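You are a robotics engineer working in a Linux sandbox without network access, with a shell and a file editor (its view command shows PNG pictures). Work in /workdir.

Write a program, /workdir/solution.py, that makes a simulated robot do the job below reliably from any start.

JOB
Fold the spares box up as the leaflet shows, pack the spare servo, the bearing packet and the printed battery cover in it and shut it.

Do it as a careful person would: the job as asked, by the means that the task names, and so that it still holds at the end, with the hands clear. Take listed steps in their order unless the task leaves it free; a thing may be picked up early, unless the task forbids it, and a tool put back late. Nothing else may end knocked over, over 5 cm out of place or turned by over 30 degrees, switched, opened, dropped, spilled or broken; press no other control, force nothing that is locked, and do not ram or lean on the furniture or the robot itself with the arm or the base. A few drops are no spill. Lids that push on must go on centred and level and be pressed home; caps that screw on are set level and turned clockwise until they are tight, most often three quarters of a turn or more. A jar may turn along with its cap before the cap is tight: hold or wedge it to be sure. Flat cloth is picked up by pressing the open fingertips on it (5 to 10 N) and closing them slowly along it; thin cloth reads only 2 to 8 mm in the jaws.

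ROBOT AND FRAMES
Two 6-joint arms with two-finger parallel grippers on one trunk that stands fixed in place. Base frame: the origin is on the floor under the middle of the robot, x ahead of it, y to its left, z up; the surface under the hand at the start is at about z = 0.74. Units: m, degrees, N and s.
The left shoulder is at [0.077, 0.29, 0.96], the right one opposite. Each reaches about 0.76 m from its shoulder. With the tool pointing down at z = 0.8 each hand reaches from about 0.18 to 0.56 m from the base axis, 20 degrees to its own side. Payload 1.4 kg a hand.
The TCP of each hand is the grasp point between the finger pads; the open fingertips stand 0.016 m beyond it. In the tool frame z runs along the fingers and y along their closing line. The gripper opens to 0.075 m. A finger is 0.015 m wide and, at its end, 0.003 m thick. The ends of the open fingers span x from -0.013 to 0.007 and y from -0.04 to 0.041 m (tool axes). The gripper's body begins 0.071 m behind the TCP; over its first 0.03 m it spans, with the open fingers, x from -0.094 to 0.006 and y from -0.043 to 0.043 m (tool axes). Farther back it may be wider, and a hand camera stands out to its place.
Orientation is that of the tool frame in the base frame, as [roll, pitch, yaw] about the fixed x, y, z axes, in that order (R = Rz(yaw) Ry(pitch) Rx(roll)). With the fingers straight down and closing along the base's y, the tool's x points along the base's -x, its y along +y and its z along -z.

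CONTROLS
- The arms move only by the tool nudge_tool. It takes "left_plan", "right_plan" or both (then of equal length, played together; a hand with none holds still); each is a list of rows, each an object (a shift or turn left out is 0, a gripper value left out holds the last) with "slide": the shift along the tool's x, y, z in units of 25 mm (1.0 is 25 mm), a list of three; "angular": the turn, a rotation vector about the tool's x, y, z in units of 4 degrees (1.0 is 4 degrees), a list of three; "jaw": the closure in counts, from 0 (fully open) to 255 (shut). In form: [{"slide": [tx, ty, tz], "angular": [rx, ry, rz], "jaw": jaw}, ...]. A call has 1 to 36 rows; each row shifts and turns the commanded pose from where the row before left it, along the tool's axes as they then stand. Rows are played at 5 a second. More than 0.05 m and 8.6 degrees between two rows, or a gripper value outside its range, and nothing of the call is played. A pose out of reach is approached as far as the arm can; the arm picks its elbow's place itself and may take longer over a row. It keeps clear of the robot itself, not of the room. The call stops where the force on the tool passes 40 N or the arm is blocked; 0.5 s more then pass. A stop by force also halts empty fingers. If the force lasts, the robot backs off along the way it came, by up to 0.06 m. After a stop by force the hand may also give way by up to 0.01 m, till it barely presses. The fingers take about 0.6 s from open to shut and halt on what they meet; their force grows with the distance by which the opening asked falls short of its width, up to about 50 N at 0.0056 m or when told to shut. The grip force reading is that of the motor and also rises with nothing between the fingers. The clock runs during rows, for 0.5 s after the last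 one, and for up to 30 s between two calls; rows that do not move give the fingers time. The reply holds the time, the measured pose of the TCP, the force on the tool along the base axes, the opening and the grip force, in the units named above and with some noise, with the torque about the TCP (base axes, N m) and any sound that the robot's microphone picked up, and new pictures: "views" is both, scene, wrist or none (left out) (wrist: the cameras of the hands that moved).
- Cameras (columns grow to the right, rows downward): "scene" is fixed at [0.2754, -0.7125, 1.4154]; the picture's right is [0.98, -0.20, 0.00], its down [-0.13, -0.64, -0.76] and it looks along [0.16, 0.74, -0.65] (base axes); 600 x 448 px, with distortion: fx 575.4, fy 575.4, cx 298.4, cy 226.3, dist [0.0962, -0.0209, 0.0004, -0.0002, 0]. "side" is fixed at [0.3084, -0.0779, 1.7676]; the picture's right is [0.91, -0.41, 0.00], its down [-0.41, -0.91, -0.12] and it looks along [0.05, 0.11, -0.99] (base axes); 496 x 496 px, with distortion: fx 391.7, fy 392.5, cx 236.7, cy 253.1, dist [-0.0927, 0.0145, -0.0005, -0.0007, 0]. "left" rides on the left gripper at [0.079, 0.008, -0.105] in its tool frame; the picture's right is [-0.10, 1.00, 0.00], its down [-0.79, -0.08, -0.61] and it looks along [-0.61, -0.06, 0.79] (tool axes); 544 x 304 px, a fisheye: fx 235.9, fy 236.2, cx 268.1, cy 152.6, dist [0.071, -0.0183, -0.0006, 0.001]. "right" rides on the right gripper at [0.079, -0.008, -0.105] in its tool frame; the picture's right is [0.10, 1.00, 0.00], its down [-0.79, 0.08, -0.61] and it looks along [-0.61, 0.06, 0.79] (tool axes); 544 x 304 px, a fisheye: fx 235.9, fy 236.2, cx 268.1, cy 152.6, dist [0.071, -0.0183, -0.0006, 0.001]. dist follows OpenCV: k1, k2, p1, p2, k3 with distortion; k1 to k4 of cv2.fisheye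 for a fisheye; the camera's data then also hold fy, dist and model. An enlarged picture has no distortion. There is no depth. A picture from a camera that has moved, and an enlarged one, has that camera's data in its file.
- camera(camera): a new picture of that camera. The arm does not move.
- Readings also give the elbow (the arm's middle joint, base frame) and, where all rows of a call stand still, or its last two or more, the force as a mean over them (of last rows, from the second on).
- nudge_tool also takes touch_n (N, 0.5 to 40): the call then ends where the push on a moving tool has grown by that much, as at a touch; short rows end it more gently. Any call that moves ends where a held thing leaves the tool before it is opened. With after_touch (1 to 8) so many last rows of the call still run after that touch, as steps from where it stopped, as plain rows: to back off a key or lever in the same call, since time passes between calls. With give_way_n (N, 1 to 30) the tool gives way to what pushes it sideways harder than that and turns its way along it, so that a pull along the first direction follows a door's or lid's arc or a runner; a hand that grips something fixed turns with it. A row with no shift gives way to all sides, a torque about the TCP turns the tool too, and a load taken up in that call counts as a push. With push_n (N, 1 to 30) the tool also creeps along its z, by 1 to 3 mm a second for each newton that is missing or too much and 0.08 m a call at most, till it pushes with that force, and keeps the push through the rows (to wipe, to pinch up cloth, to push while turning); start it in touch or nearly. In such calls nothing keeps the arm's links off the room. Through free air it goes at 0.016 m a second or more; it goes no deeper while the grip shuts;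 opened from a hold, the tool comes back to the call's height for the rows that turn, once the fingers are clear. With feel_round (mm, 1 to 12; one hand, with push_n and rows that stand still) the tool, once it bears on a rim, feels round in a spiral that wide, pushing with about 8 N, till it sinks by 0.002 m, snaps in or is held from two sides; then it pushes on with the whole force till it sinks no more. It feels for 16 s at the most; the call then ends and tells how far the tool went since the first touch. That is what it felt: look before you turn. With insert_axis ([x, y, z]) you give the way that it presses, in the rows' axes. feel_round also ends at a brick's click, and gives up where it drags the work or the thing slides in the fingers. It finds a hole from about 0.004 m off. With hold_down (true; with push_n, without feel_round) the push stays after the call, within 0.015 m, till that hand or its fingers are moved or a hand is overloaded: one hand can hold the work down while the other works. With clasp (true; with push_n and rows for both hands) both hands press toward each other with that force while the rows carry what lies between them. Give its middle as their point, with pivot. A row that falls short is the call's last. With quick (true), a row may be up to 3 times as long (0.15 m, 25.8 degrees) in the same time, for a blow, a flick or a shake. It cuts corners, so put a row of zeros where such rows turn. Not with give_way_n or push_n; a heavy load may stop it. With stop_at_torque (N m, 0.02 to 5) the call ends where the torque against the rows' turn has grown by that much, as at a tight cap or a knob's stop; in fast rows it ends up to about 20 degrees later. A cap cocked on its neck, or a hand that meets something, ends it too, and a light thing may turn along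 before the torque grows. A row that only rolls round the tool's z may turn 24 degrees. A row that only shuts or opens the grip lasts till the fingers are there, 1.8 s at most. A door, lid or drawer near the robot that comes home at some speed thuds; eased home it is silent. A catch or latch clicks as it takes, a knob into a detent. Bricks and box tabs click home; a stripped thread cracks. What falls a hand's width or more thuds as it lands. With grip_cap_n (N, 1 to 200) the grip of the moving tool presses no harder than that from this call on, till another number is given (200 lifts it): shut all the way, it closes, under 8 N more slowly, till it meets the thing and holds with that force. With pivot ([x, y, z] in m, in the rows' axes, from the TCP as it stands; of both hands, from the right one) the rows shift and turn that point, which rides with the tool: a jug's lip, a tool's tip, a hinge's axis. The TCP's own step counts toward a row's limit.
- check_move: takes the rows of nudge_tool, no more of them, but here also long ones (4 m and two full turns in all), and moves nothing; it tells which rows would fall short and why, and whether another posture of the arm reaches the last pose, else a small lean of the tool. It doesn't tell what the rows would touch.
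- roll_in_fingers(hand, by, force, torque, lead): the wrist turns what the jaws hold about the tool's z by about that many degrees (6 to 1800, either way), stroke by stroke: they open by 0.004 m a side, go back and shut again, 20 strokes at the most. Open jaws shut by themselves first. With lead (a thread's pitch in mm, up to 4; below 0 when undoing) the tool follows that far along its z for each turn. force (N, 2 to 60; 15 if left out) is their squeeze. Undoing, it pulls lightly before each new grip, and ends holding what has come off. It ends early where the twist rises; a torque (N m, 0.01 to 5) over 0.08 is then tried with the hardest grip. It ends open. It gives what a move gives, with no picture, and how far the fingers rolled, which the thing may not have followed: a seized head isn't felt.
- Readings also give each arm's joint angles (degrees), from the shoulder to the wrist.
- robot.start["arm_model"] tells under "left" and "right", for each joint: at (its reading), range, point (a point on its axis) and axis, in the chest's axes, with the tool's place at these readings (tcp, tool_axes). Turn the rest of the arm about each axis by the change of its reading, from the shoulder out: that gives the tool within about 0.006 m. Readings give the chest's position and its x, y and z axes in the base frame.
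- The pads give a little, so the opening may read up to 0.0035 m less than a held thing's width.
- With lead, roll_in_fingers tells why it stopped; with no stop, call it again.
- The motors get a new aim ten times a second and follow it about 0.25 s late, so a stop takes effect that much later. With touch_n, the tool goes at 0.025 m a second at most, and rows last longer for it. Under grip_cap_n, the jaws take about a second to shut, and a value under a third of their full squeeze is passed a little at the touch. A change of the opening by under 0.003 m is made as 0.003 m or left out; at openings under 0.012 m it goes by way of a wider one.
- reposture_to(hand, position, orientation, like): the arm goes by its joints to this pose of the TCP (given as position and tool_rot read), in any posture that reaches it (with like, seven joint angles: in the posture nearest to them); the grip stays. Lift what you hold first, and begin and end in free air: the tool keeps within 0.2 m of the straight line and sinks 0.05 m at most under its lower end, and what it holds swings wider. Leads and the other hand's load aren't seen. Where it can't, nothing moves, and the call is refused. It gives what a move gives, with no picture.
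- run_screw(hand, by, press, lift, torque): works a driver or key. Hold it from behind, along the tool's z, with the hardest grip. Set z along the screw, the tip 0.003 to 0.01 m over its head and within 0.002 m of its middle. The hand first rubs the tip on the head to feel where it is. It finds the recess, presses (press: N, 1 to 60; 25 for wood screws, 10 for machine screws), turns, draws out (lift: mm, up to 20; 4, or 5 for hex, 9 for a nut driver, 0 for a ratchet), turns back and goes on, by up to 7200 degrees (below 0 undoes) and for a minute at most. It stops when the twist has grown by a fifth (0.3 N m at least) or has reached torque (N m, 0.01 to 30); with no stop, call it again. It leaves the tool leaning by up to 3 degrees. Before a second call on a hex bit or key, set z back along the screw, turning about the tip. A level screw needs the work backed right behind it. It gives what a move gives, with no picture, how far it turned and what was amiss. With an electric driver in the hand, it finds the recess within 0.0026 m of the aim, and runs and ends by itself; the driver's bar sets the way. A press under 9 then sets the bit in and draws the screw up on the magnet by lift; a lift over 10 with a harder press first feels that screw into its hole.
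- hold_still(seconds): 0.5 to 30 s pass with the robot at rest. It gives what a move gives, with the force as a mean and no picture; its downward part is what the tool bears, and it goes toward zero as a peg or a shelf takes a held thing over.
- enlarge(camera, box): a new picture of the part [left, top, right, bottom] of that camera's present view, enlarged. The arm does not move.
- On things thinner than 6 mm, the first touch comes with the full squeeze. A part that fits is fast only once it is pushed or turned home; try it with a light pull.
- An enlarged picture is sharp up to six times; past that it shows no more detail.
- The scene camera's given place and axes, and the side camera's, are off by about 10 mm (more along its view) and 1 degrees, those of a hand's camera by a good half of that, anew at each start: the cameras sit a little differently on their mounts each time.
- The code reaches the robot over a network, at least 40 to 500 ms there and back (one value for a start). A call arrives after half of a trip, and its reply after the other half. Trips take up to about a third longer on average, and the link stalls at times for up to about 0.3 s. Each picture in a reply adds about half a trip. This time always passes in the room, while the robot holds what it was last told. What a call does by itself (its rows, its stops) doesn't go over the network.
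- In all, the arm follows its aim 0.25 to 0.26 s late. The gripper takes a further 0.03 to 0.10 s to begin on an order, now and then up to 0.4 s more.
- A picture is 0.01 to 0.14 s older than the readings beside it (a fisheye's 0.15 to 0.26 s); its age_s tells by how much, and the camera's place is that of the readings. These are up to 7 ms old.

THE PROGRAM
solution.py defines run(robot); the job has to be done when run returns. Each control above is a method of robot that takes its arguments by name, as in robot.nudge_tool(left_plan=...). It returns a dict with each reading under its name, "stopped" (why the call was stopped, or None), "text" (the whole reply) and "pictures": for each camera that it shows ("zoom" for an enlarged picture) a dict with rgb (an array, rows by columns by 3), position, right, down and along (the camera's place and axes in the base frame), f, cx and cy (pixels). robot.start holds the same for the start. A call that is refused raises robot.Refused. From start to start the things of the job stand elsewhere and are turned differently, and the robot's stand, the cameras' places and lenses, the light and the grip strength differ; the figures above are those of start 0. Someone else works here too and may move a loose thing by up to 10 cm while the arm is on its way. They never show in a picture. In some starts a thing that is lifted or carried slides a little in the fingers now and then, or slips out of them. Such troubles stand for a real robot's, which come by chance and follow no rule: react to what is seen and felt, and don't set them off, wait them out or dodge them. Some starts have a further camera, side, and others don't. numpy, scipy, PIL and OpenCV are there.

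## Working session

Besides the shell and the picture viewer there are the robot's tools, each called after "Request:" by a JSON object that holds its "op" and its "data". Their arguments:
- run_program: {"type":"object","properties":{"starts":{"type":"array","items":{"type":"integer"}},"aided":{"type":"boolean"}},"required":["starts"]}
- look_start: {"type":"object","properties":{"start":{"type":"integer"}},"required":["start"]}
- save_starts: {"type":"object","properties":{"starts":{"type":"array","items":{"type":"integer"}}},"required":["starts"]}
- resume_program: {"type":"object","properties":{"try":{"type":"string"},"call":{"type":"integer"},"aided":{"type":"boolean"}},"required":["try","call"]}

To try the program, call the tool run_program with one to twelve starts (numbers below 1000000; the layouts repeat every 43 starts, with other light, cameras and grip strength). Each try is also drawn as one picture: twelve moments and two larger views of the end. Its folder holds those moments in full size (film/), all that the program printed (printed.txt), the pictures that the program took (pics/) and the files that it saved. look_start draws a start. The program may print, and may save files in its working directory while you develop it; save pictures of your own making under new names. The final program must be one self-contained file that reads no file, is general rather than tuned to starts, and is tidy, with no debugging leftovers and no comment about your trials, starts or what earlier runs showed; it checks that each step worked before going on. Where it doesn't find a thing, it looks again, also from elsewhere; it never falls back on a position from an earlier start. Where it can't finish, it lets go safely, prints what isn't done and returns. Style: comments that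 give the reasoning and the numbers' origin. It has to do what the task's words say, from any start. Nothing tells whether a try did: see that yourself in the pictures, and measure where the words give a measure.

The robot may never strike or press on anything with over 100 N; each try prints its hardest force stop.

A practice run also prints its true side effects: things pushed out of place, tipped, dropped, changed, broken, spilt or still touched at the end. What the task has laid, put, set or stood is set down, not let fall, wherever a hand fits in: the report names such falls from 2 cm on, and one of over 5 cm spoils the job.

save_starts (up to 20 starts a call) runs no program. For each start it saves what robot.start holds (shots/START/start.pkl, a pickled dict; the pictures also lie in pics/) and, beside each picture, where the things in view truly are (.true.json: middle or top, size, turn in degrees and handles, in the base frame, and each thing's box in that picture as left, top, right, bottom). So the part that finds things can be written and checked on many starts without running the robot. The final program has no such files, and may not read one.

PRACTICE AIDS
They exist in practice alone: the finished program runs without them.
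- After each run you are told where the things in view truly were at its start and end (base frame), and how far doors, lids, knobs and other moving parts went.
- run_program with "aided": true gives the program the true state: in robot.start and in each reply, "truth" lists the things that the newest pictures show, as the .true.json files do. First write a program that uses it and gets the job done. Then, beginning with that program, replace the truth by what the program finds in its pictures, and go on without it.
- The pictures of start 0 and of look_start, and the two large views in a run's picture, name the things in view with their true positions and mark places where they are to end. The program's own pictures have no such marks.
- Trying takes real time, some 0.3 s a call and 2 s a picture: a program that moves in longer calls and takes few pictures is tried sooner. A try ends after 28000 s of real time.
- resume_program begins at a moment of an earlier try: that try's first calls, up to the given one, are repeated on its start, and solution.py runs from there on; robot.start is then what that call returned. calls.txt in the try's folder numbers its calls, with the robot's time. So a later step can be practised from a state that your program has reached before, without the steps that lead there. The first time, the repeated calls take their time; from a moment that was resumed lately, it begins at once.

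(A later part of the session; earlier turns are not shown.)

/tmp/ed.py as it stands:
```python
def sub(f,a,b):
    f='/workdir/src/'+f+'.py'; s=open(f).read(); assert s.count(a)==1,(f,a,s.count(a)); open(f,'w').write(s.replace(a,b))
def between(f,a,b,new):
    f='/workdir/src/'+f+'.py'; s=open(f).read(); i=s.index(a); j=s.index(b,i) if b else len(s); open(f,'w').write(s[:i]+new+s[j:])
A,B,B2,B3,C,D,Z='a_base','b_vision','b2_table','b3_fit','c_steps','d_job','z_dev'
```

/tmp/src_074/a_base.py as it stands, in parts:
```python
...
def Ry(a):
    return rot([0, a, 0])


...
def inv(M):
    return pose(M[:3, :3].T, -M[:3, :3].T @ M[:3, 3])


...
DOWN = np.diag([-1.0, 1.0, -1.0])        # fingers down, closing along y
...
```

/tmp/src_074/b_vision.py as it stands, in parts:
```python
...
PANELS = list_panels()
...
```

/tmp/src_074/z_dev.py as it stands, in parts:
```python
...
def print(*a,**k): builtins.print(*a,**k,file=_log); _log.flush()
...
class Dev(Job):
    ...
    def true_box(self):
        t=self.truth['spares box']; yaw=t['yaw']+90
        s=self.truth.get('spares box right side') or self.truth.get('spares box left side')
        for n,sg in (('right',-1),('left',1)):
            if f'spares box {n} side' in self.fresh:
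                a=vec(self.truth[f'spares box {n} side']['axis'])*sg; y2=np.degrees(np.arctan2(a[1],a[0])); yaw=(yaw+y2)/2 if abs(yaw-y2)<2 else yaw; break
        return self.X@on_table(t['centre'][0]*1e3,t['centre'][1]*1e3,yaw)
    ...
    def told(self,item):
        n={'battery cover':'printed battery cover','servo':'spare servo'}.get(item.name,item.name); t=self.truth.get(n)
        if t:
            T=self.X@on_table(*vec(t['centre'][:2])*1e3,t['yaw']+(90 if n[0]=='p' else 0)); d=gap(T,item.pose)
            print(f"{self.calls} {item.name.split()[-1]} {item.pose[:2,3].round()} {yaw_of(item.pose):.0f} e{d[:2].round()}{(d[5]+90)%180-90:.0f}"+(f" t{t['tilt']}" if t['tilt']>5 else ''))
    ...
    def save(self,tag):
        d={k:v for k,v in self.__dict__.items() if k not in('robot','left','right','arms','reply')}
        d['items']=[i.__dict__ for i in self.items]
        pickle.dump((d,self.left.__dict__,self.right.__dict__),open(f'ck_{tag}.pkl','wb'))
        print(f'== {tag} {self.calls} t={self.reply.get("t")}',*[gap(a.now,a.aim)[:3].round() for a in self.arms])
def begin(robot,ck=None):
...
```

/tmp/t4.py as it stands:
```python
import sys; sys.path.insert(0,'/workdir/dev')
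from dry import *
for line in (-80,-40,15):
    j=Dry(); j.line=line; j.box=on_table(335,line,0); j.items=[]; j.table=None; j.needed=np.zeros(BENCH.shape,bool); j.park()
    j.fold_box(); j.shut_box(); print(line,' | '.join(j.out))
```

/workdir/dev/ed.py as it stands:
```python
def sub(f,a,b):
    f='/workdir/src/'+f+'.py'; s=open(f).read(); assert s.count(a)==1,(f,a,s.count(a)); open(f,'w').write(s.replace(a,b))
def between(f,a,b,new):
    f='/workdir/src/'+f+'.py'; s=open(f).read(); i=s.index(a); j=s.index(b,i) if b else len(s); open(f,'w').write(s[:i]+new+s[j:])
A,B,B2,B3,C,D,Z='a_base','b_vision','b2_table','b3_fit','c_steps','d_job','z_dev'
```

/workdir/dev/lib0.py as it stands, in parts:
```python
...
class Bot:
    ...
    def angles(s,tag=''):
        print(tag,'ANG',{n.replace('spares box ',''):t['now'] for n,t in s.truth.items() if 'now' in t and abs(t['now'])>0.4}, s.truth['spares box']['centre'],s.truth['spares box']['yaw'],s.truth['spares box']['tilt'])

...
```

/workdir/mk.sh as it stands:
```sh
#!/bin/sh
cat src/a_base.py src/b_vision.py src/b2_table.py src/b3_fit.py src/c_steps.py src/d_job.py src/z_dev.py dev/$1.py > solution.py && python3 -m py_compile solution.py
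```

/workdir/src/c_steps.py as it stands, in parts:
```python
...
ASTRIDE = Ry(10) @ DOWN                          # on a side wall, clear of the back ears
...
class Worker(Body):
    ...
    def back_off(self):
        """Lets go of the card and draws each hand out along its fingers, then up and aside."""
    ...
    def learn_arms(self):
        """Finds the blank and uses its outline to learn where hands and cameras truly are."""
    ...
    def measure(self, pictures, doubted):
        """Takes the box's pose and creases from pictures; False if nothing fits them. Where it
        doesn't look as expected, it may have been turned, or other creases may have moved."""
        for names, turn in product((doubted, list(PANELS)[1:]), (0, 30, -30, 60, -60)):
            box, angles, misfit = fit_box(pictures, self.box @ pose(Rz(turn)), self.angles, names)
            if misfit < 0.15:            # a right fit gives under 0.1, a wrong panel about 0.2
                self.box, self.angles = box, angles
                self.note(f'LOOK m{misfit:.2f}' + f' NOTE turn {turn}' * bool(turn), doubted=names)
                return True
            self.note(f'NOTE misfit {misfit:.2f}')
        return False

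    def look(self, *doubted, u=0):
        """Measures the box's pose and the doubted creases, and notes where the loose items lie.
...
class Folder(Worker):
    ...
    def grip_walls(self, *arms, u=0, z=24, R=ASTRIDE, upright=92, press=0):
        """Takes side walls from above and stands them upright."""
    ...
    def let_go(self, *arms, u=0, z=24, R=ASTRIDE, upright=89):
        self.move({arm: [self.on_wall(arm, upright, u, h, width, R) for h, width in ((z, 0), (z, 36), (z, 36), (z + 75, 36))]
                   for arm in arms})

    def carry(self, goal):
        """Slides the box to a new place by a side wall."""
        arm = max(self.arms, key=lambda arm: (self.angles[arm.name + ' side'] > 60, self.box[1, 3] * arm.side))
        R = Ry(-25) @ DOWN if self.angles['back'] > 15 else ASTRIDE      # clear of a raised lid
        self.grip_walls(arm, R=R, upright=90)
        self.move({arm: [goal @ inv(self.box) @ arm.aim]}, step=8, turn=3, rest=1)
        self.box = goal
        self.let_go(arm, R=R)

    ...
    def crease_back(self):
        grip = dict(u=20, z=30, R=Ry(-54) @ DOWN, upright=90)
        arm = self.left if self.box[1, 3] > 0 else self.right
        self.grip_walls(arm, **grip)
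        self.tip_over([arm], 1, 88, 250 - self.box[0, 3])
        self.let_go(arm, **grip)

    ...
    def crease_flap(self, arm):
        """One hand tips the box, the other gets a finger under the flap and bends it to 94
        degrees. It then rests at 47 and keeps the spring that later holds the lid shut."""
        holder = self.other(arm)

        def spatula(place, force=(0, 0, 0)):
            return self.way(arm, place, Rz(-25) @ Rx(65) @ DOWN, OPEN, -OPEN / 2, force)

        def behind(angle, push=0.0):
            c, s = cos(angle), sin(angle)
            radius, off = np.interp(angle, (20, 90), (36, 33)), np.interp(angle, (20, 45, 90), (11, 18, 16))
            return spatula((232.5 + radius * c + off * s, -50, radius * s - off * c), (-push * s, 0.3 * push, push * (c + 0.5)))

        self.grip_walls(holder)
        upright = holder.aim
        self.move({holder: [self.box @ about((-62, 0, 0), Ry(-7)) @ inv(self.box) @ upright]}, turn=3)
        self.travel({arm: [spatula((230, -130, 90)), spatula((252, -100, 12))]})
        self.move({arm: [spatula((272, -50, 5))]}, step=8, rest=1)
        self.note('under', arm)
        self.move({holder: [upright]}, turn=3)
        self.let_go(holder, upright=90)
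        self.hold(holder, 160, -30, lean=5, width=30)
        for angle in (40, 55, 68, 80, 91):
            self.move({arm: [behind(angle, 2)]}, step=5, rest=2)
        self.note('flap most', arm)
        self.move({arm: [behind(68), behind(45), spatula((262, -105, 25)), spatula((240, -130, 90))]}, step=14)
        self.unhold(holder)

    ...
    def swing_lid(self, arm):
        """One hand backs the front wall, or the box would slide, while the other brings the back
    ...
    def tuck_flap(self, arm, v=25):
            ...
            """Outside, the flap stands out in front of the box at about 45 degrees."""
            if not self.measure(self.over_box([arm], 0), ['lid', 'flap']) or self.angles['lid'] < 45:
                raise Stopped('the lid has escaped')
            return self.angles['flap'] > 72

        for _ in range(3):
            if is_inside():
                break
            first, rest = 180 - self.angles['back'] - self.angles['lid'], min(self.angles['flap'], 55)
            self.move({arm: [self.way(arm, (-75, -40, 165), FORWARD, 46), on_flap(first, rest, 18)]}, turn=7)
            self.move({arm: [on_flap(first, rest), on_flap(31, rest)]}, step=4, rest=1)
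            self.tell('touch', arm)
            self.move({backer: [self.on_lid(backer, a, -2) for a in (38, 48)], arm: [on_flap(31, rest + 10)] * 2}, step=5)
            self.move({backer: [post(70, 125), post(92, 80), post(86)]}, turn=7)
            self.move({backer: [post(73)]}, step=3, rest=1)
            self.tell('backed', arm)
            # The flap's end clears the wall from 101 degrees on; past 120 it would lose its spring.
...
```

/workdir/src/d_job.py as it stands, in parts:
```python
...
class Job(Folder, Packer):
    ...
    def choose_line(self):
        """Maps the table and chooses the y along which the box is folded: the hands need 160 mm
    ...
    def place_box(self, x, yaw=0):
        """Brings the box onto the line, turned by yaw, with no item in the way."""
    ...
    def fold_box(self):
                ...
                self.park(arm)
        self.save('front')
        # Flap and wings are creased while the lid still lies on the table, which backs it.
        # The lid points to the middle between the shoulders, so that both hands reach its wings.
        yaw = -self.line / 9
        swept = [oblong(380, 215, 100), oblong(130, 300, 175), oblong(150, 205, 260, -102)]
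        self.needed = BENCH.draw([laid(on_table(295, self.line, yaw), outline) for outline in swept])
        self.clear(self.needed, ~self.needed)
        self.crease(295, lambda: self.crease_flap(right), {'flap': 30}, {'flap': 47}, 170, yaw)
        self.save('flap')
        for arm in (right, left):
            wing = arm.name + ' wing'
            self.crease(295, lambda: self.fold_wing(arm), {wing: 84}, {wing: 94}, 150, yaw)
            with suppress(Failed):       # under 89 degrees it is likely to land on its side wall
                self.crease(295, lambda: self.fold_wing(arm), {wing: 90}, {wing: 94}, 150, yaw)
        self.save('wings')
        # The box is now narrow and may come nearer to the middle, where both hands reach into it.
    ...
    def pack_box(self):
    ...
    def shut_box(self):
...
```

```bash
cd /workdir && for s in 4 13 10 12; do echo "# $s"; sed -n '/== packed/,$p' runs/074_start$s/log.txt | sed -n '/BACK OFF/,$p' | grep -vE "misfit|REACH|touch|backed| 32 | 33 | 28 | 23 " | ./sq 140 | head -13; done; grep -c misfit runs/074_start*/log.txt | tr '\n' ' '
```

```text
# 4
 BACK OFF ['shut', 'tuck_flap'] the lid has escaped
FAILED the box was not recognised
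real 1970
# 13
 BACK OFF ['act', 'shut'] the flap stays outside
474 LOOK m0.05 bk=54(48) lid=43(49) fl=48 ; lid49 fl48 db[-2 3 0]
479 wall bk38 Rs90 db[-3 0 1] |R[0 -86 20] w1 F[1 1 1]
482 LOOK m0.13 fr=72(90) in=1(92) bk=54(38) lid=43(49) fl=45(52) Ls=92 Lfe=100(90) Lbe=113(90) Lw=96 Rs=92 Rfe=99(90) Rbe=112(89) Rw=96 ; db
487 wall bk35 Rw83 db[-25 -1 1] |R[22 -87 21] w1 F[1 1 -2]
490 LOOK m0.15 NOTE turn 30 ; db[-26 1 2]
494 cover [360 -41] 3 e[3 2]2
497 cover [360 -41] 3 e[3 2]2
500 cover [360 -41] 3 e[3 2]2
503 cover [360 -41] 3 e[3 2]2
506 cover [360 -41] 3 e[3 2]2
509 cover [361 -42] 4 e[4 2]3
512 cover [361 -42] 3 e[4 1]2
# 10
 BACK OFF ['act', 'shut'] the flap stays outside
545 LOOK m0.05 bk=52 lid=47 fl=47 ; lid49
550 wall bk39 Rbe89 db[-2 3 -1] |L[-1 84 24] w1 F[2 -1 0]
553 LOOK m0.10 fr=61(90) in=83(93) bk=52(40) lid=47 fl=41(52) Ls=90 Lfe=64(90) Lbe=127(89) Lw=99(94) Rs=94 Rfe=60(90) Rbe=4(89) Rw=92 ; db[-
558 wall Lw86 db[-17 -2 0] |L[18 85 23] w1 F[0 0 2]
561 LOOK m0.14 ; db[-26 0 -2]
564 held db[-26 0 -2] |L[-38 -60 46] w0 F[-1 1 1]
567 chain bk63 lid54 db[-35 4 -7] |R[77 -54 82] w0 F[3 0 -1] |L[-23 -66 46] w0 F[0 0 2]
568 over db[-49 7 -15] |R[63 -55 104] lag[0 3 8] w0 F[6 -1 -2] |L[1 -69 46] w0 F[-1 1 0]
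570 down db[-53 11 -17] |R[66 -57 99] lag[-1 2 8] w0 F[2 -1 0]
571 LOOK m0.10 lid=36(55) fl=47(51) ; db[-35 9 0]
 BACK OFF ['shut', 'tuck_flap'] the lid has escaped
582 LOOK m0.14 NOTE turn -60 fr=27(90) in=18(93) bk=88(52) lid=36(51) fl=31(51) Ls=92 Lfe=4(90) Lbe=125(90) Lw=98(86) Rs=91 Rfe=-4(90) Rbe=4
# 12
 BACK OFF ['act', 'shut'] the flap stays outside
496 LOOK m0.09 bk=90(82) lid=45(54) fl=42 ; lid54 db[-6 -3 0]
499 down lid67 db[-6 -3 0] |R[-2 -58 98] lag[1 2 9] w0 F[5 1 -1]
500 LOOK m0.05 lid=62(67) fl=44(39) ;
513 on lid r-6 off5 end[-93 35] P[-53 69] Q[-32 89] lid86 fl38 db[4 2 2]
515 LOOK m0.04 lid=82 fl=39 ; bk87 lid84 db[-1 -3 0]
528 on lid r-10 off3 end[-93 34] P[-49 69] Q[-28 89] fl38
530 LOOK m0.05 lid=81 fl=41 ; bk87 lid83 db[0 -3 0]
543 on lid r-11 off1 end[-93 36] P[-47 69] Q[-27 88] fl38
545 LOOK m0.04 lid=82 fl=38 ; bk88 lid83 db[0 -2 0]
 NOTE 552 stopped in row 7 (right hand): the force on the tool passed its limit at 40 N (the reading 
 BACK OFF ['tuck_flap', 'move'] stopped in row 7 (right hand):
562 LOOK m0.10 bk=90(83) lid=48(55) fl=33(40) ; lid55 fl40 db[-7 -2 0]
runs/074_start1/log.txt:0 runs/074_start10/log.txt:31 runs/074_start12/log.txt:0 runs/074_start13/log.txt:7 runs/074_start15/log.txt:0 runs/074_start16/log.txt:0 runs/074_start17/log.txt:0 runs/074_start18/log.txt:0 runs/074_start3/log.txt:0 runs/074_start4/log.txt:50 runs/074_start6/log.txt:0 runs/074_start7/log.txt:0 
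```

```bash
cd /workdir && cat > /tmp/e4.py <<'EOF'
from ed import *
sub(C,'''        for names, turn in product((doubted, list(PANELS)[1:]), (0, 30, -30, 60, -60)):
''','''        loose = ['back', 'lid', 'flap', 'left wing', 'right wing'] if self.angles['inner'] > 70 else list(PANELS)[1:]
        for names, turn in product((doubted, sorted({*doubted, *loose})), (0, 30, -30, 60, -60)):
''')
sub(C,'''        R = Ry(-25) @ DOWN if self.angles['back'] > 15 else ASTRIDE      # clear of a raised lid
        self.grip_walls(arm, R=R, upright=90)
''','''        grip = dict(u=-35, R=Ry(-25) @ DOWN) if self.angles['back'] > 15 else {}     # clear of a raised lid
        self.grip_walls(arm, upright=90, **grip)
''')
sub(C,"self.let_go(arm, R=R)","self.let_go(arm, **grip)")
sub(C,"for angle in (40, 55, 68, 80, 91):","for angle in (40, 55, 70, 84, 95):")
sub(C,"bends it to 94\n        degrees. It then rests at 47 and","bends it to 100\n        degrees. It then rests at 50 and")
sub(C,"min(self.angles['flap'], 55)","min(self.angles['flap'], 56)")
sub(D,"{'flap': 47}, 170","{'flap': 50}, 170")
EOF
cd /tmp && python3 e4.py && cd /workdir && cat > dev/x22.py <<'EOF'
def experiment(robot):
    import os
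    j=begin(robot); j.learn_arms()
    if j.truth: j.X=j.box@inv(j.true_box())
    j.choose_line(); print('line',j.line)
    for it in j.items: j.told(it)
    j.save('cal'); j.fold_box(); j.pack_box()
    if os.getcwd().split('start')[-1] in ('2','5','9'):
        j.place_box(378); j.swing_lid(j.right); print('FORCED'); Job.back_off(j); j.look('back','lid','flap')
    j.shut_box(); print('DONE')
EOF
./mk.sh x22 && python3 /tmp/t4.py 2>&1 | tail -3 | cut -c1-300; rm -rf /tmp/src_076; cp -r src /tmp/src_076
```

```text
-80 [sides] | [ears] | [tipped] | [front] | [flap] | [wings] | tipped:r miss0 el61 lim3 | view:r miss0 el61 lim3 | [open] | [shut]
-40 [sides] | [ears] | [tipped] | [front] | [flap] | [wings] | tipped:r miss3 el56 lim2 | view:r miss3 el56 lim2 | [open] | [shut]
15 [sides] | [ears] | [tipped] | [front] | [flap] | [wings] | tipped:r miss3 el56 lim2 | view:r miss3 el56 lim2 | [open] | [shut]
```

Request:
{"op": "run_program", "data": {"starts": [4,10,12,18,7,15,56,49,19,2,5,9], "aided": true}}

```text
start 4: the program ran to its end; ended at 1032 s after 457 calls; force stops 0; side effects: none; picture: runs/076_start4/film.png
truly, at the start (base frame, m): spares box middle [0.331, -0.039, 0.741], turned -102.0 degrees; spare servo middle [0.287, 0.201, 0.75], turned -77.0 degrees; spares box inside top [0.332, -0.039, 0.742], turned -102.0 degrees; bearing packet middle [0.386, 0.155, 0.749], turned -130.0 degrees; printed battery cover middle [0.284, -0.198, 0.75], turned -170.0 degrees; spares box left front ear middle [0.267, 0.09, 0.741], turned to -0.0 degrees (shut 90.0, open 0.0); spares box left side middle [0.354, 0.072, 0.741], turned to -0.0 degrees (shut 90.0, open 0.0); spares box right side middle [0.307, -0.15, 0.741], turned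 to -0.0 degrees (shut 90.0, open 0.0); spares box right front ear middle [0.22, -0.131, 0.741], turned to 0.0 degrees (shut 90.0, open 0.0); spares box right back ear middle [0.394, -0.167, 0.741], turned to 0.0 degrees (shut 90.0, open 0.0); spares box left back ear middle [0.44, 0.053, 0.741], turned to 0.0 degrees (shut 90.0, open 0.0); spares box front wall middle [0.243, -0.021, 0.741], turned to -0.0 degrees (shut 90.0, open 0.0); spares box wall top middle [0.215, -0.014, 0.741], turned to 0.0 degrees (shut 90.0, open 0.0); spares box back wall middle [0.418, -0.057, 0.741], turned to 0.0 degrees (shut 90.0, open 0.0); spares box inner wall middle [0.186, -0.008, 0.741], turned to 0.0 degrees (shut 90.0, open 0.0); red plug middle [0.335, -0.312, 0.746], turned -90.0 degrees
truly, at the end (base frame, m): spares box middle [0.377, 0.02, 0.741], turned -89.0 degrees; spare servo middle [0.382, 0.069, 0.752], turned -5.0 degrees; spares box inside top [0.379, 0.02, 0.742], turned -89.0 degrees; bearing packet middle [0.377, 0.024, 0.751], turned -179.0 degrees; printed battery cover middle [0.379, -0.023, 0.751], turned 90.0 degrees; red plug middle [0.335, -0.312, 0.746], turned -90.0 degrees; orange plug middle [0.245, -0.312, 0.746], turned -90.0 degrees; white tray middle [0.365, 0.355, 0.758], turned -90.0 degrees; blue plug middle [0.29, -0.432, 0.746], turned -90.0 degrees; spares box left lid wing middle [0.378, 0.102, 0.777], turned to 93.9 degrees (shut 90.0, open 0.0); spares box left side middle [0.377, 0.106, 0.768], turned to 91.3 degrees (shut 90.0, open 0.0); spares box left front ear middle [0.317, 0.076, 0.767], turned to 89.6 degrees (shut 90.0, open 0.0); yellow plug middle [0.2, -0.432, 0.746], turned -90.0 degrees; spares box right lid wing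 middle [0.38, -0.06, 0.777], turned to 94.7 degrees (shut 90.0, open 0.0); spares box right side middle [0.378, -0.066, 0.768], turned to 89.2 degrees (shut 90.0, open 0.0); spares box right front ear middle [0.318, -0.037, 0.768], turned to 89.6 degrees (shut 90.0, open 0.0)
truly, parts that move: spares box left front ear turns from 90 (shut) to 0 (open) degrees: -0 at the start, -72.6 to 164 on the way, 89.6 at the end; spares box left side turns from 90 (shut) to 0 (open) degrees: -0 at the start, -0 to 163.1 on the way, 91.3 at the end; spares box right side turns from 90 (shut) to 0 (open) degrees: -0 at the start, -0 to 163.1 on the way, 89.2 at the end; spares box right front ear turns from 90 (shut) to 0 (open) degrees: 0 at the start, -72.4 to 162.6 on the way, 89.6 at the end; spares box right back ear turns from 90 (shut) to 0 (open) degrees: 0 at the start, -76 to 172.1 on the way, 89.7 at the end; spares box left back ear turns from 90 (shut) to 0 (open) degrees: 0 at the start, -76.3 to 172.1 on the way, 90.8 at the end; spares box front wall turns from 90 (shut) to 0 (open) degrees: -0 at the start, -0.2 to 90.4 on the way, 89.5 at the end; spares box wall top turns from 90 (shut) to 0 (open) degrees: 0 at the start, 0 to 101.9 on the way, 87.3 at the end

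start 10: the program ran to its end; ended at 1248 s after 516 calls; force stops 0; side effects: none; picture: runs/076_start10/film.png
truly, at the start (base frame, m): spares box middle [0.414, -0.074, 0.741], turned -71.0 degrees; spare servo middle [0.353, 0.14, 0.75], turned 65.0 degrees; spares box inside top [0.415, -0.074, 0.742], turned -71.0 degrees; bearing packet middle [0.482, 0.156, 0.749], turned -93.0 degrees; printed battery cover middle [0.322, -0.289, 0.749], turned -101.0 degrees; spares box left side middle [0.377, 0.032, 0.741], turned to -0.0 degrees (shut 90.0, open 0.0); spares box left front ear middle [0.293, 0.003, 0.741], turned to -0.0 degrees (shut 90.0, open 0.0); spares box left back ear middle [0.46, 0.061, 0.741], turned to 0.0 degrees (shut 90.0, open 0.0); spares box inner wall middle [0.274, -0.123, 0.741], turned to -0.0 degrees (shut 90.0, open 0.0); spares box wall top middle [0.301, -0.113, 0.741], turned to -0.0 degrees (shut 90.0, open 0.0); spares box front wall middle [0.329, -0.104, 0.741], turned to -0.0 degrees (shut 90.0, open 0.0); spares box right front ear middle [0.366, -0.21, 0.741], turned to -0.0 degrees (shut 90.0, open 0.0); white tray middle [0.415, 0.305, 0.758], turned -90.0 degrees; spares box back wall middle [0.498, -0.045, 0.741], turned to -0.0 degrees (shut 90.0, open 0.0); spares box left lid wing middle [0.548, 0.081, 0.741], turned to 0.0 degrees (shut 90.0, open 0.0); spares box right side middle [0.45, -0.181, 0.741], turned to -0.0 degrees (shut 90.0, open 0.0)
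truly, at the end (base frame, m): spares box middle [0.363, 0.004, 0.741], turned -90.0 degrees; spare servo middle [0.367, 0.051, 0.752], turned 179.0 degrees; spares box inside top [0.364, 0.004, 0.742], turned -90.0 degrees; printed battery cover middle [0.368, -0.04, 0.751], turned -91.0 degrees; orange plug middle [0.295, -0.362, 0.746], turned -90.0 degrees; red plug middle [0.385, -0.362, 0.746], turned -90.0 degrees; white tray middle [0.415, 0.305, 0.758], turned -90.0 degrees; spares box right lid wing middle [0.365, -0.076, 0.775], turned to 95.1 degrees (shut 90.0, open 0.0); spares box right side middle [0.363, -0.081, 0.768], turned to 91.3 degrees (shut 90.0, open 0.0); spares box left side middle [0.363, 0.09, 0.768], turned to 91.2 degrees (shut 90.0, open 0.0); spares box left lid wing middle [0.365, 0.085, 0.775], turned to 95.2 degrees (shut 90.0, open 0.0); spares box left front ear middle [0.303, 0.06, 0.767], turned to 89.6 degrees (shut 90.0, open 0.0); spares box right front ear middle [0.303, -0.052, 0.767], turned to 89.6 degrees (shut 90.0, open 0.0); yellow plug middle [0.25, -0.482, 0.746], turned -90.0 degrees; blue plug middle [0.34, -0.482, 0.746], turned -90.0 degrees; black strap reel middle [0.35, 0.5, 0.755], turned -90.0 degrees
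truly, parts that move: spares box left side turns from 90 (shut) to 0 (open) degrees: -0 at the start, -0 to 162.9 on the way, 91.2 at the end; spares box left front ear turns from 90 (shut) to 0 (open) degrees: -0 at the start, -71.9 to 165.2 on the way, 89.6 at the end; spares box left back ear turns from 90 (shut) to 0 (open) degrees: 0 at the start, -74.4 to 172.1 on the way, 89.6 at the end; spares box inner wall turns from 90 (shut) to 0 (open) degrees: -0 at the start, -0 to 109 on the way, 92.4 at the end; spares box wall top turns from 90 (shut) to 0 (open) degrees: -0 at the start, -0 to 100 on the way, 86.9 at the end; spares box front wall turns from 90 (shut) to 0 (open) degrees: -0 at the start, -0 to 90.5 on the way, 89.5 at the end; spares box right front ear turns from 90 (shut) to 0 (open) degrees: -0 at the start, -73 to 162.3 on the way, 89.6 at the end; spares box back wall turns from 90 (shut) to 0 (open) degrees: -0 at the start, -1.9 to 90.5 on the way, 87.8 at the end

start 12: the program ran to its end; ended at 966 s after 408 calls; force stops 0; side effects: none; picture: runs/076_start12/film.png
truly, at the start (base frame, m): spares box middle [0.367, 0.016, 0.741], turned -73.0 degrees; spare servo middle [0.38, 0.191, 0.75], turned 155.0 degrees; spares box inside top [0.368, 0.016, 0.742], turned -73.0 degrees; bearing packet middle [0.488, 0.203, 0.75], turned -39.0 degrees; printed battery cover middle [0.426, -0.181, 0.749], turned 80.0 degrees; spares box right front ear middle [0.315, -0.118, 0.741], turned to -0.0 degrees (shut 90.0, open 0.0); spares box left side middle [0.334, 0.124, 0.741], turned to 0.0 degrees (shut 90.0, open 0.0); spares box left back ear middle [0.418, 0.15, 0.741], turned to 0.0 degrees (shut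 90.0, open 0.0); spares box right side middle [0.4, -0.092, 0.741], turned to -0.0 degrees (shut 90.0, open 0.0); spares box front wall middle [0.281, -0.01, 0.741], turned to -0.0 degrees (shut 90.0, open 0.0); spares box wall top middle [0.253, -0.019, 0.741], turned to -0.0 degrees (shut 90.0, open 0.0); spares box inner wall middle [0.226, -0.028, 0.741], turned to -0.0 degrees (shut 90.0, open 0.0); spares box left front ear middle [0.249, 0.097, 0.741], turned to -0.0 degrees (shut 90.0, open 0.0); spares box left lid wing middle [0.507, 0.166, 0.741], turned to -0.0 degrees (shut 90.0, open 0.0); spares box right back ear middle [0.485, -0.066, 0.741], turned to 0.0 degrees (shut 90.0, open 0.0); spares box back wall middle [0.452, 0.042, 0.741], turned to -0.0 degrees (shut 90.0, open 0.0)
truly, at the end (base frame, m): spares box middle [0.379, 0.032, 0.741], turned -89.0 degrees; spare servo middle [0.386, 0.08, 0.752], turned -179.0 degrees; spares box inside top [0.38, 0.032, 0.742], turned -89.0 degrees; bearing packet middle [0.381, 0.035, 0.751], turned 1.0 degrees; printed battery cover middle [0.385, -0.014, 0.751], turned 91.0 degrees; red plug middle [0.335, -0.312, 0.746], turned -90.0 degrees; orange plug middle [0.245, -0.312, 0.746], turned -90.0 degrees; white tray middle [0.365, 0.355, 0.758], turned -90.0 degrees; spares box left side middle [0.377, 0.118, 0.768], turned to 91.2 degrees (shut 90.0, open 0.0); spares box left lid wing middle [0.379, 0.113, 0.775], turned to 94.4 degrees (shut 90.0, open 0.0); blue plug middle [0.29, -0.432, 0.746], turned -90.0 degrees; spares box left front ear middle [0.318, 0.087, 0.767], turned to 89.6 degrees (shut 90.0, open 0.0); yellow plug middle [0.2, -0.432, 0.746], turned -90.0 degrees; spares box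 right side middle [0.381, -0.054, 0.768], turned to 90.0 degrees (shut 90.0, open 0.0); spares box right lid wing middle [0.383, -0.049, 0.775], turned to 94.6 degrees (shut 90.0, open 0.0); spares box wall top middle [0.319, 0.031, 0.795], turned to 86.7 degrees (shut 90.0, open 0.0)
truly, parts that move: spares box right front ear turns from 90 (shut) to 0 (open) degrees: -0 at the start, -71.8 to 162.6 on the way, 89.6 at the end; spares box left side turns from 90 (shut) to 0 (open) degrees: 0 at the start, 0 to 163 on the way, 91.2 at the end; spares box left back ear turns from 90 (shut) to 0 (open) degrees: 0 at the start, -75.3 to 172.1 on the way, 89.9 at the end; spares box right side turns from 90 (shut) to 0 (open) degrees: -0 at the start, -0 to 162.9 on the way, 90 at the end; spares box front wall turns from 90 (shut) to 0 (open) degrees: -0 at the start, -0.2 to 90.5 on the way, 89.5 at the end; spares box wall top turns from 90 (shut) to 0 (open) degrees: -0 at the start, -0 to 99.6 on the way, 86.7 at the end; spares box inner wall turns from 90 (shut) to 0 (open) degrees: -0 at the start, -0 to 109.2 on the way, 92.6 at the end; spares box left front ear turns from 90 (shut) to 0 (open) degrees: -0 at the start, -72.2 to 163.6 on the way, 89.6 at the end

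start 18: the program ran to its end; ended at 1133 s after 446 calls; force stops 0; side effects: none; picture: runs/076_start18/film.png
truly, at the start (base frame, m): spares box middle [0.339, 0.016, 0.741], turned -108.0 degrees; spare servo middle [0.302, 0.189, 0.751], turned 158.0 degrees; spares box inside top [0.34, 0.016, 0.742], turned -108.0 degrees; bearing packet middle [0.502, 0.186, 0.749], turned -54.0 degrees; printed battery cover middle [0.325, -0.23, 0.749], turned -123.0 degrees; spares box right side middle [0.304, -0.092, 0.741], turned to -0.0 degrees (shut 90.0, open 0.0); spares box right front ear middle [0.219, -0.064, 0.741], turned to 0.0 degrees (shut 90.0, open 0.0); spares box front wall middle [0.254, 0.044, 0.741], turned to 0.0 degrees (shut 90.0, open 0.0); spares box right back ear middle [0.388, -0.119, 0.741], turned to -0.0 degrees (shut 90.0, open 0.0); spares box wall top middle [0.226, 0.053, 0.741], turned to -0.0 degrees (shut 90.0, open 0.0); spares box inner wall middle [0.198, 0.062, 0.741], turned to -0.0 degrees (shut 90.0, open 0.0); spares box left front ear middle [0.289, 0.151, 0.741], turned to -0.0 degrees (shut 90.0, open 0.0); spares box back wall middle [0.424, -0.012, 0.741], turned to -0.0 degrees (shut 90.0, open 0.0); spares box left side middle [0.374, 0.124, 0.741], turned to -0.0 degrees (shut 90.0, open 0.0); spares box right lid wing middle [0.476, -0.137, 0.741], turned to 0.0 degrees (shut 90.0, open 0.0); spares box left back ear middle [0.458, 0.096, 0.741], turned to 0.0 degrees (shut 90.0, open 0.0)
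truly, at the end (base frame, m): spares box middle [0.389, 0.005, 0.741], turned -89.0 degrees; spare servo middle [0.394, 0.056, 0.752], turned 179.0 degrees; bearing packet middle [0.391, 0.009, 0.751], turned 1.0 degrees; printed battery cover middle [0.393, -0.039, 0.751], turned -91.0 degrees; orange plug middle [0.295, -0.312, 0.746], turned -90.0 degrees; red plug middle [0.385, -0.312, 0.746], turned -90.0 degrees; white tray middle [0.415, 0.355, 0.758], turned -90.0 degrees; blue plug middle [0.34, -0.432, 0.746], turned -90.0 degrees; yellow plug middle [0.25, -0.432, 0.746], turned -90.0 degrees; spares box left side middle [0.387, 0.091, 0.768], turned to 91.1 degrees (shut 90.0, open 0.0); spares box left lid wing middle [0.39, 0.086, 0.773], turned to 93.8 degrees (shut 90.0, open 0.0); spares box right side middle [0.391, -0.08, 0.768], turned to 91.3 degrees (shut 90.0, open 0.0); spares box right lid wing middle [0.393, -0.076, 0.773], turned to 95.1 degrees (shut 90.0, open 0.0); spares box left front ear middle [0.328, 0.06, 0.767], turned to 89.6 degrees (shut 90.0, open 0.0); spares box right front ear middle [0.33, -0.052, 0.767], turned to 89.6 degrees (shut 90.0, open 0.0); spares box wall top middle [0.329, 0.004, 0.795], turned to 87.2 degrees (shut 90.0, open 0.0)
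truly, parts that move: spares box right side turns from 90 (shut) to 0 (open) degrees: -0 at the start, -0 to 162.7 on the way, 91.3 at the end; spares box right front ear turns from 90 (shut) to 0 (open) degrees: 0 at the start, -71.5 to 164 on the way, 89.6 at the end; spares box front wall turns from 90 (shut) to 0 (open) degrees: 0 at the start, -0.5 to 90.4 on the way, 89.5 at the end; spares box right back ear turns from 90 (shut) to 0 (open) degrees: -0 at the start, -72.1 to 172.1 on the way, 89.6 at the end; spares box wall top turns from 90 (shut) to 0 (open) degrees: -0 at the start, -0 to 98.7 on the way, 87.2 at the end; spares box inner wall turns from 90 (shut) to 0 (open) degrees: -0 at the start, -0 to 107.6 on the way, 92.1 at the end; spares box left front ear turns from 90 (shut) to 0 (open) degrees: -0 at the start, -65 to 163.6 on the way, 89.6 at the end; spares box back wall turns from 90 (shut) to 0 (open) degrees: -0 at the start, -1.9 to 90.5 on the way, 87.9 at the end

start 7: the program ran to its end; ended at 1164 s after 463 calls; force stops 0; side effects: none; picture: runs/076_start7/film.png
truly, at the start (base frame, m): spares box middle [0.383, 0.081, 0.741], turned -87.0 degrees; spare servo middle [0.199, 0.134, 0.751], turned 96.0 degrees; spares box inside top [0.384, 0.081, 0.742], turned -87.0 degrees; bearing packet middle [0.326, 0.212, 0.751], turned 7.0 degrees; printed battery cover middle [0.272, -0.228, 0.749], turned -99.0 degrees; spares box right front ear middle [0.299, -0.035, 0.741], turned to -0.0 degrees (shut 90.0, open 0.0); spares box right side middle [0.388, -0.032, 0.741], turned to -0.0 degrees (shut 90.0, open 0.0); spares box left front ear middle [0.289, 0.19, 0.741], turned to 0.0 degrees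 (shut 90.0, open 0.0); spares box wall top middle [0.264, 0.076, 0.741], turned to -0.0 degrees (shut 90.0, open 0.0); spares box front wall middle [0.294, 0.077, 0.741], turned to 0.0 degrees (shut 90.0, open 0.0); spares box inner wall middle [0.235, 0.075, 0.741], turned to -0.0 degrees (shut 90.0, open 0.0); spares box left side middle [0.378, 0.194, 0.741], turned to -0.0 degrees (shut 90.0, open 0.0); white tray middle [0.365, 0.355, 0.758], turned -90.0 degrees; spares box left back ear middle [0.466, 0.198, 0.741], turned to 0.0 degrees (shut 90.0, open 0.0); spares box right back ear middle [0.476, -0.027, 0.741], turned to -0.0 degrees (shut 90.0, open 0.0); spares box back wall middle [0.472, 0.085, 0.741], turned to -0.0 degrees (shut 90.0, open 0.0)
truly, at the end (base frame, m): spares box middle [0.379, 0.02, 0.741], turned -91.0 degrees; spare servo middle [0.389, 0.07, 0.752], turned 178.0 degrees; spares box inside top [0.38, 0.02, 0.742], turned -91.0 degrees; bearing packet middle [0.38, 0.022, 0.751], turned -1.0 degrees; printed battery cover middle [0.383, -0.026, 0.751], turned -91.0 degrees; red plug middle [0.335, -0.312, 0.746], turned -90.0 degrees; orange plug middle [0.245, -0.312, 0.746], turned -90.0 degrees; white tray middle [0.365, 0.355, 0.758], turned -90.0 degrees; blue plug middle [0.29, -0.432, 0.746], turned -90.0 degrees; spares box left side middle [0.381, 0.105, 0.768], turned to 91.3 degrees (shut 90.0, open 0.0); spares box left lid wing middle [0.384, 0.101, 0.774], turned to 93.0 degrees (shut 90.0, open 0.0); spares box left front ear middle [0.32, 0.077, 0.767], turned to 89.6 degrees (shut 90.0, open 0.0); yellow plug middle [0.2, -0.432, 0.746], turned -90.0 degrees; spares box right side middle [0.377, -0.066, 0.768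], turned to 89.5 degrees (shut 90.0, open 0.0); spares box right lid wing middle [0.38, -0.061, 0.774], turned to 94.6 degrees (shut 90.0, open 0.0); spares box right front ear middle [0.318, -0.036, 0.768], turned to 89.6 degrees (shut 90.0, open 0.0)
truly, parts that move: spares box right front ear turns from 90 (shut) to 0 (open) degrees: -0 at the start, -72.4 to 163 on the way, 89.6 at the end; spares box right side turns from 90 (shut) to 0 (open) degrees: -0 at the start, -0 to 163.1 on the way, 89.5 at the end; spares box left front ear turns from 90 (shut) to 0 (open) degrees: 0 at the start, -71.9 to 162.4 on the way, 89.6 at the end; spares box wall top turns from 90 (shut) to 0 (open) degrees: -0 at the start, -0.1 to 100.2 on the way, 87.3 at the end; spares box front wall turns from 90 (shut) to 0 (open) degrees: 0 at the start, -0.3 to 90.5 on the way, 89.5 at the end; spares box inner wall turns from 90 (shut) to 0 (open) degrees: -0 at the start, -0.1 to 107.6 on the way, 91.9 at the end; spares box left side turns from 90 (shut) to 0 (open) degrees: -0 at the start, -0 to 163 on the way, 91.3 at the end; spares box left back ear turns from 90 (shut) to 0 (open) degrees: 0 at the start, -74.4 to 172.1 on the way, 90.9 at the end

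start 15: the program ran to its end; ended at 938 s after 362 calls; force stops 0; side effects: none; picture: runs/076_start15/film.png
truly, at the start (base frame, m): spares box middle [0.38, -0.007, 0.741], turned -113.0 degrees; spare servo middle [0.264, 0.201, 0.75], turned 165.0 degrees; spares box inside top [0.381, -0.007, 0.742], turned -113.0 degrees; bearing packet middle [0.407, 0.2, 0.749], turned 156.0 degrees; printed battery cover middle [0.3, -0.211, 0.749], turned -62.0 degrees; spares box right side middle [0.336, -0.111, 0.741], turned to -0.0 degrees (shut 90.0, open 0.0); spares box left front ear middle [0.342, 0.132, 0.741], turned to -0.0 degrees (shut 90.0, open 0.0); spares box right front ear middle [0.254, -0.076, 0.741], turned to -0.0 degrees (shut 90.0, open 0.0); spares box front wall middle [0.298, 0.028, 0.741], turned to -0.0 degrees (shut 90.0, open 0.0); spares box right back ear middle [0.418, -0.145, 0.741], turned to 0.0 degrees (shut 90.0, open 0.0); spares box wall top middle [0.271, 0.039, 0.741], turned to -0.0 degrees (shut 90.0, open 0.0); spares box left side middle [0.424, 0.098, 0.741], turned to -0.0 degrees (shut 90.0, open 0.0); spares box back wall middle [0.462, -0.041, 0.741], turned to -0.0 degrees (shut 90.0, open 0.0); white tray middle [0.365, 0.355, 0.758], turned -90.0 degrees; spares box inner wall middle [0.244, 0.051, 0.741], turned to -0.0 degrees (shut 90.0, open 0.0); spares box right lid wing middle [0.504, -0.17, 0.741], turned to 0.0 degrees (shut 90.0, open 0.0)
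truly, at the end (base frame, m): spares box middle [0.381, 0.014, 0.741], turned -92.0 degrees; spare servo middle [0.389, 0.063, 0.752], turned 179.0 degrees; spares box inside top [0.382, 0.014, 0.742], turned -92.0 degrees; bearing packet middle [0.383, 0.018, 0.751], turned -1.0 degrees; printed battery cover middle [0.383, -0.033, 0.751], turned -92.0 degrees; orange plug middle [0.245, -0.312, 0.746], turned -90.0 degrees; red plug middle [0.335, -0.312, 0.746], turned -90.0 degrees; white tray middle [0.365, 0.355, 0.758], turned -90.0 degrees; blue plug middle [0.29, -0.432, 0.746], turned -90.0 degrees; spares box left lid wing middle [0.385, 0.095, 0.779], turned to 94.3 degrees (shut 90.0, open 0.0); spares box left side middle [0.384, 0.099, 0.768], turned to 91.3 degrees (shut 90.0, open 0.0); yellow plug middle [0.2, -0.432, 0.746], turned -90.0 degrees; spares box left front ear middle [0.323, 0.072, 0.767], turned to 89.6 degrees (shut 90.0, open 0.0); spares box right lid wing middle [0.38, -0.067, 0.779], turned to 94.8 degrees (shut 90.0, open 0.0); spares box right side middle [0.378, -0.073, 0.768], turned to 89.2 degrees (shut 90.0, open 0.0); spares box right front ear middle [0.319, -0.041, 0.768], turned to 89.6 degrees (shut 90.0, open 0.0)
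truly, parts that move: spares box right side turns from 90 (shut) to 0 (open) degrees: -0 at the start, -0 to 163.2 on the way, 89.2 at the end; spares box left front ear turns from 90 (shut) to 0 (open) degrees: -0 at the start, -71.8 to 163.2 on the way, 89.6 at the end; spares box right front ear turns from 90 (shut) to 0 (open) degrees: -0 at the start, -72.6 to 164.1 on the way, 89.6 at the end; spares box front wall turns from 90 (shut) to 0 (open) degrees: -0 at the start, -0.5 to 90.5 on the way, 89.5 at the end; spares box right back ear turns from 90 (shut) to 0 (open) degrees: 0 at the start, -76.4 to 172.1 on the way, 89.5 at the end; spares box wall top turns from 90 (shut) to 0 (open) degrees: -0 at the start, -0 to 99.9 on the way, 87.5 at the end; spares box left side turns from 90 (shut) to 0 (open) degrees: -0 at the start, -0 to 162.9 on the way, 91.3 at the end; spares box back wall turns from 90 (shut) to 0 (open) degrees: -0 at the start, -1.7 to 90.4 on the way, 87.6 at the end

start 56: the program ran to its end; ended at 1072 s after 425 calls; force stops 0; side effects: none; picture: runs/076_start56/film.png
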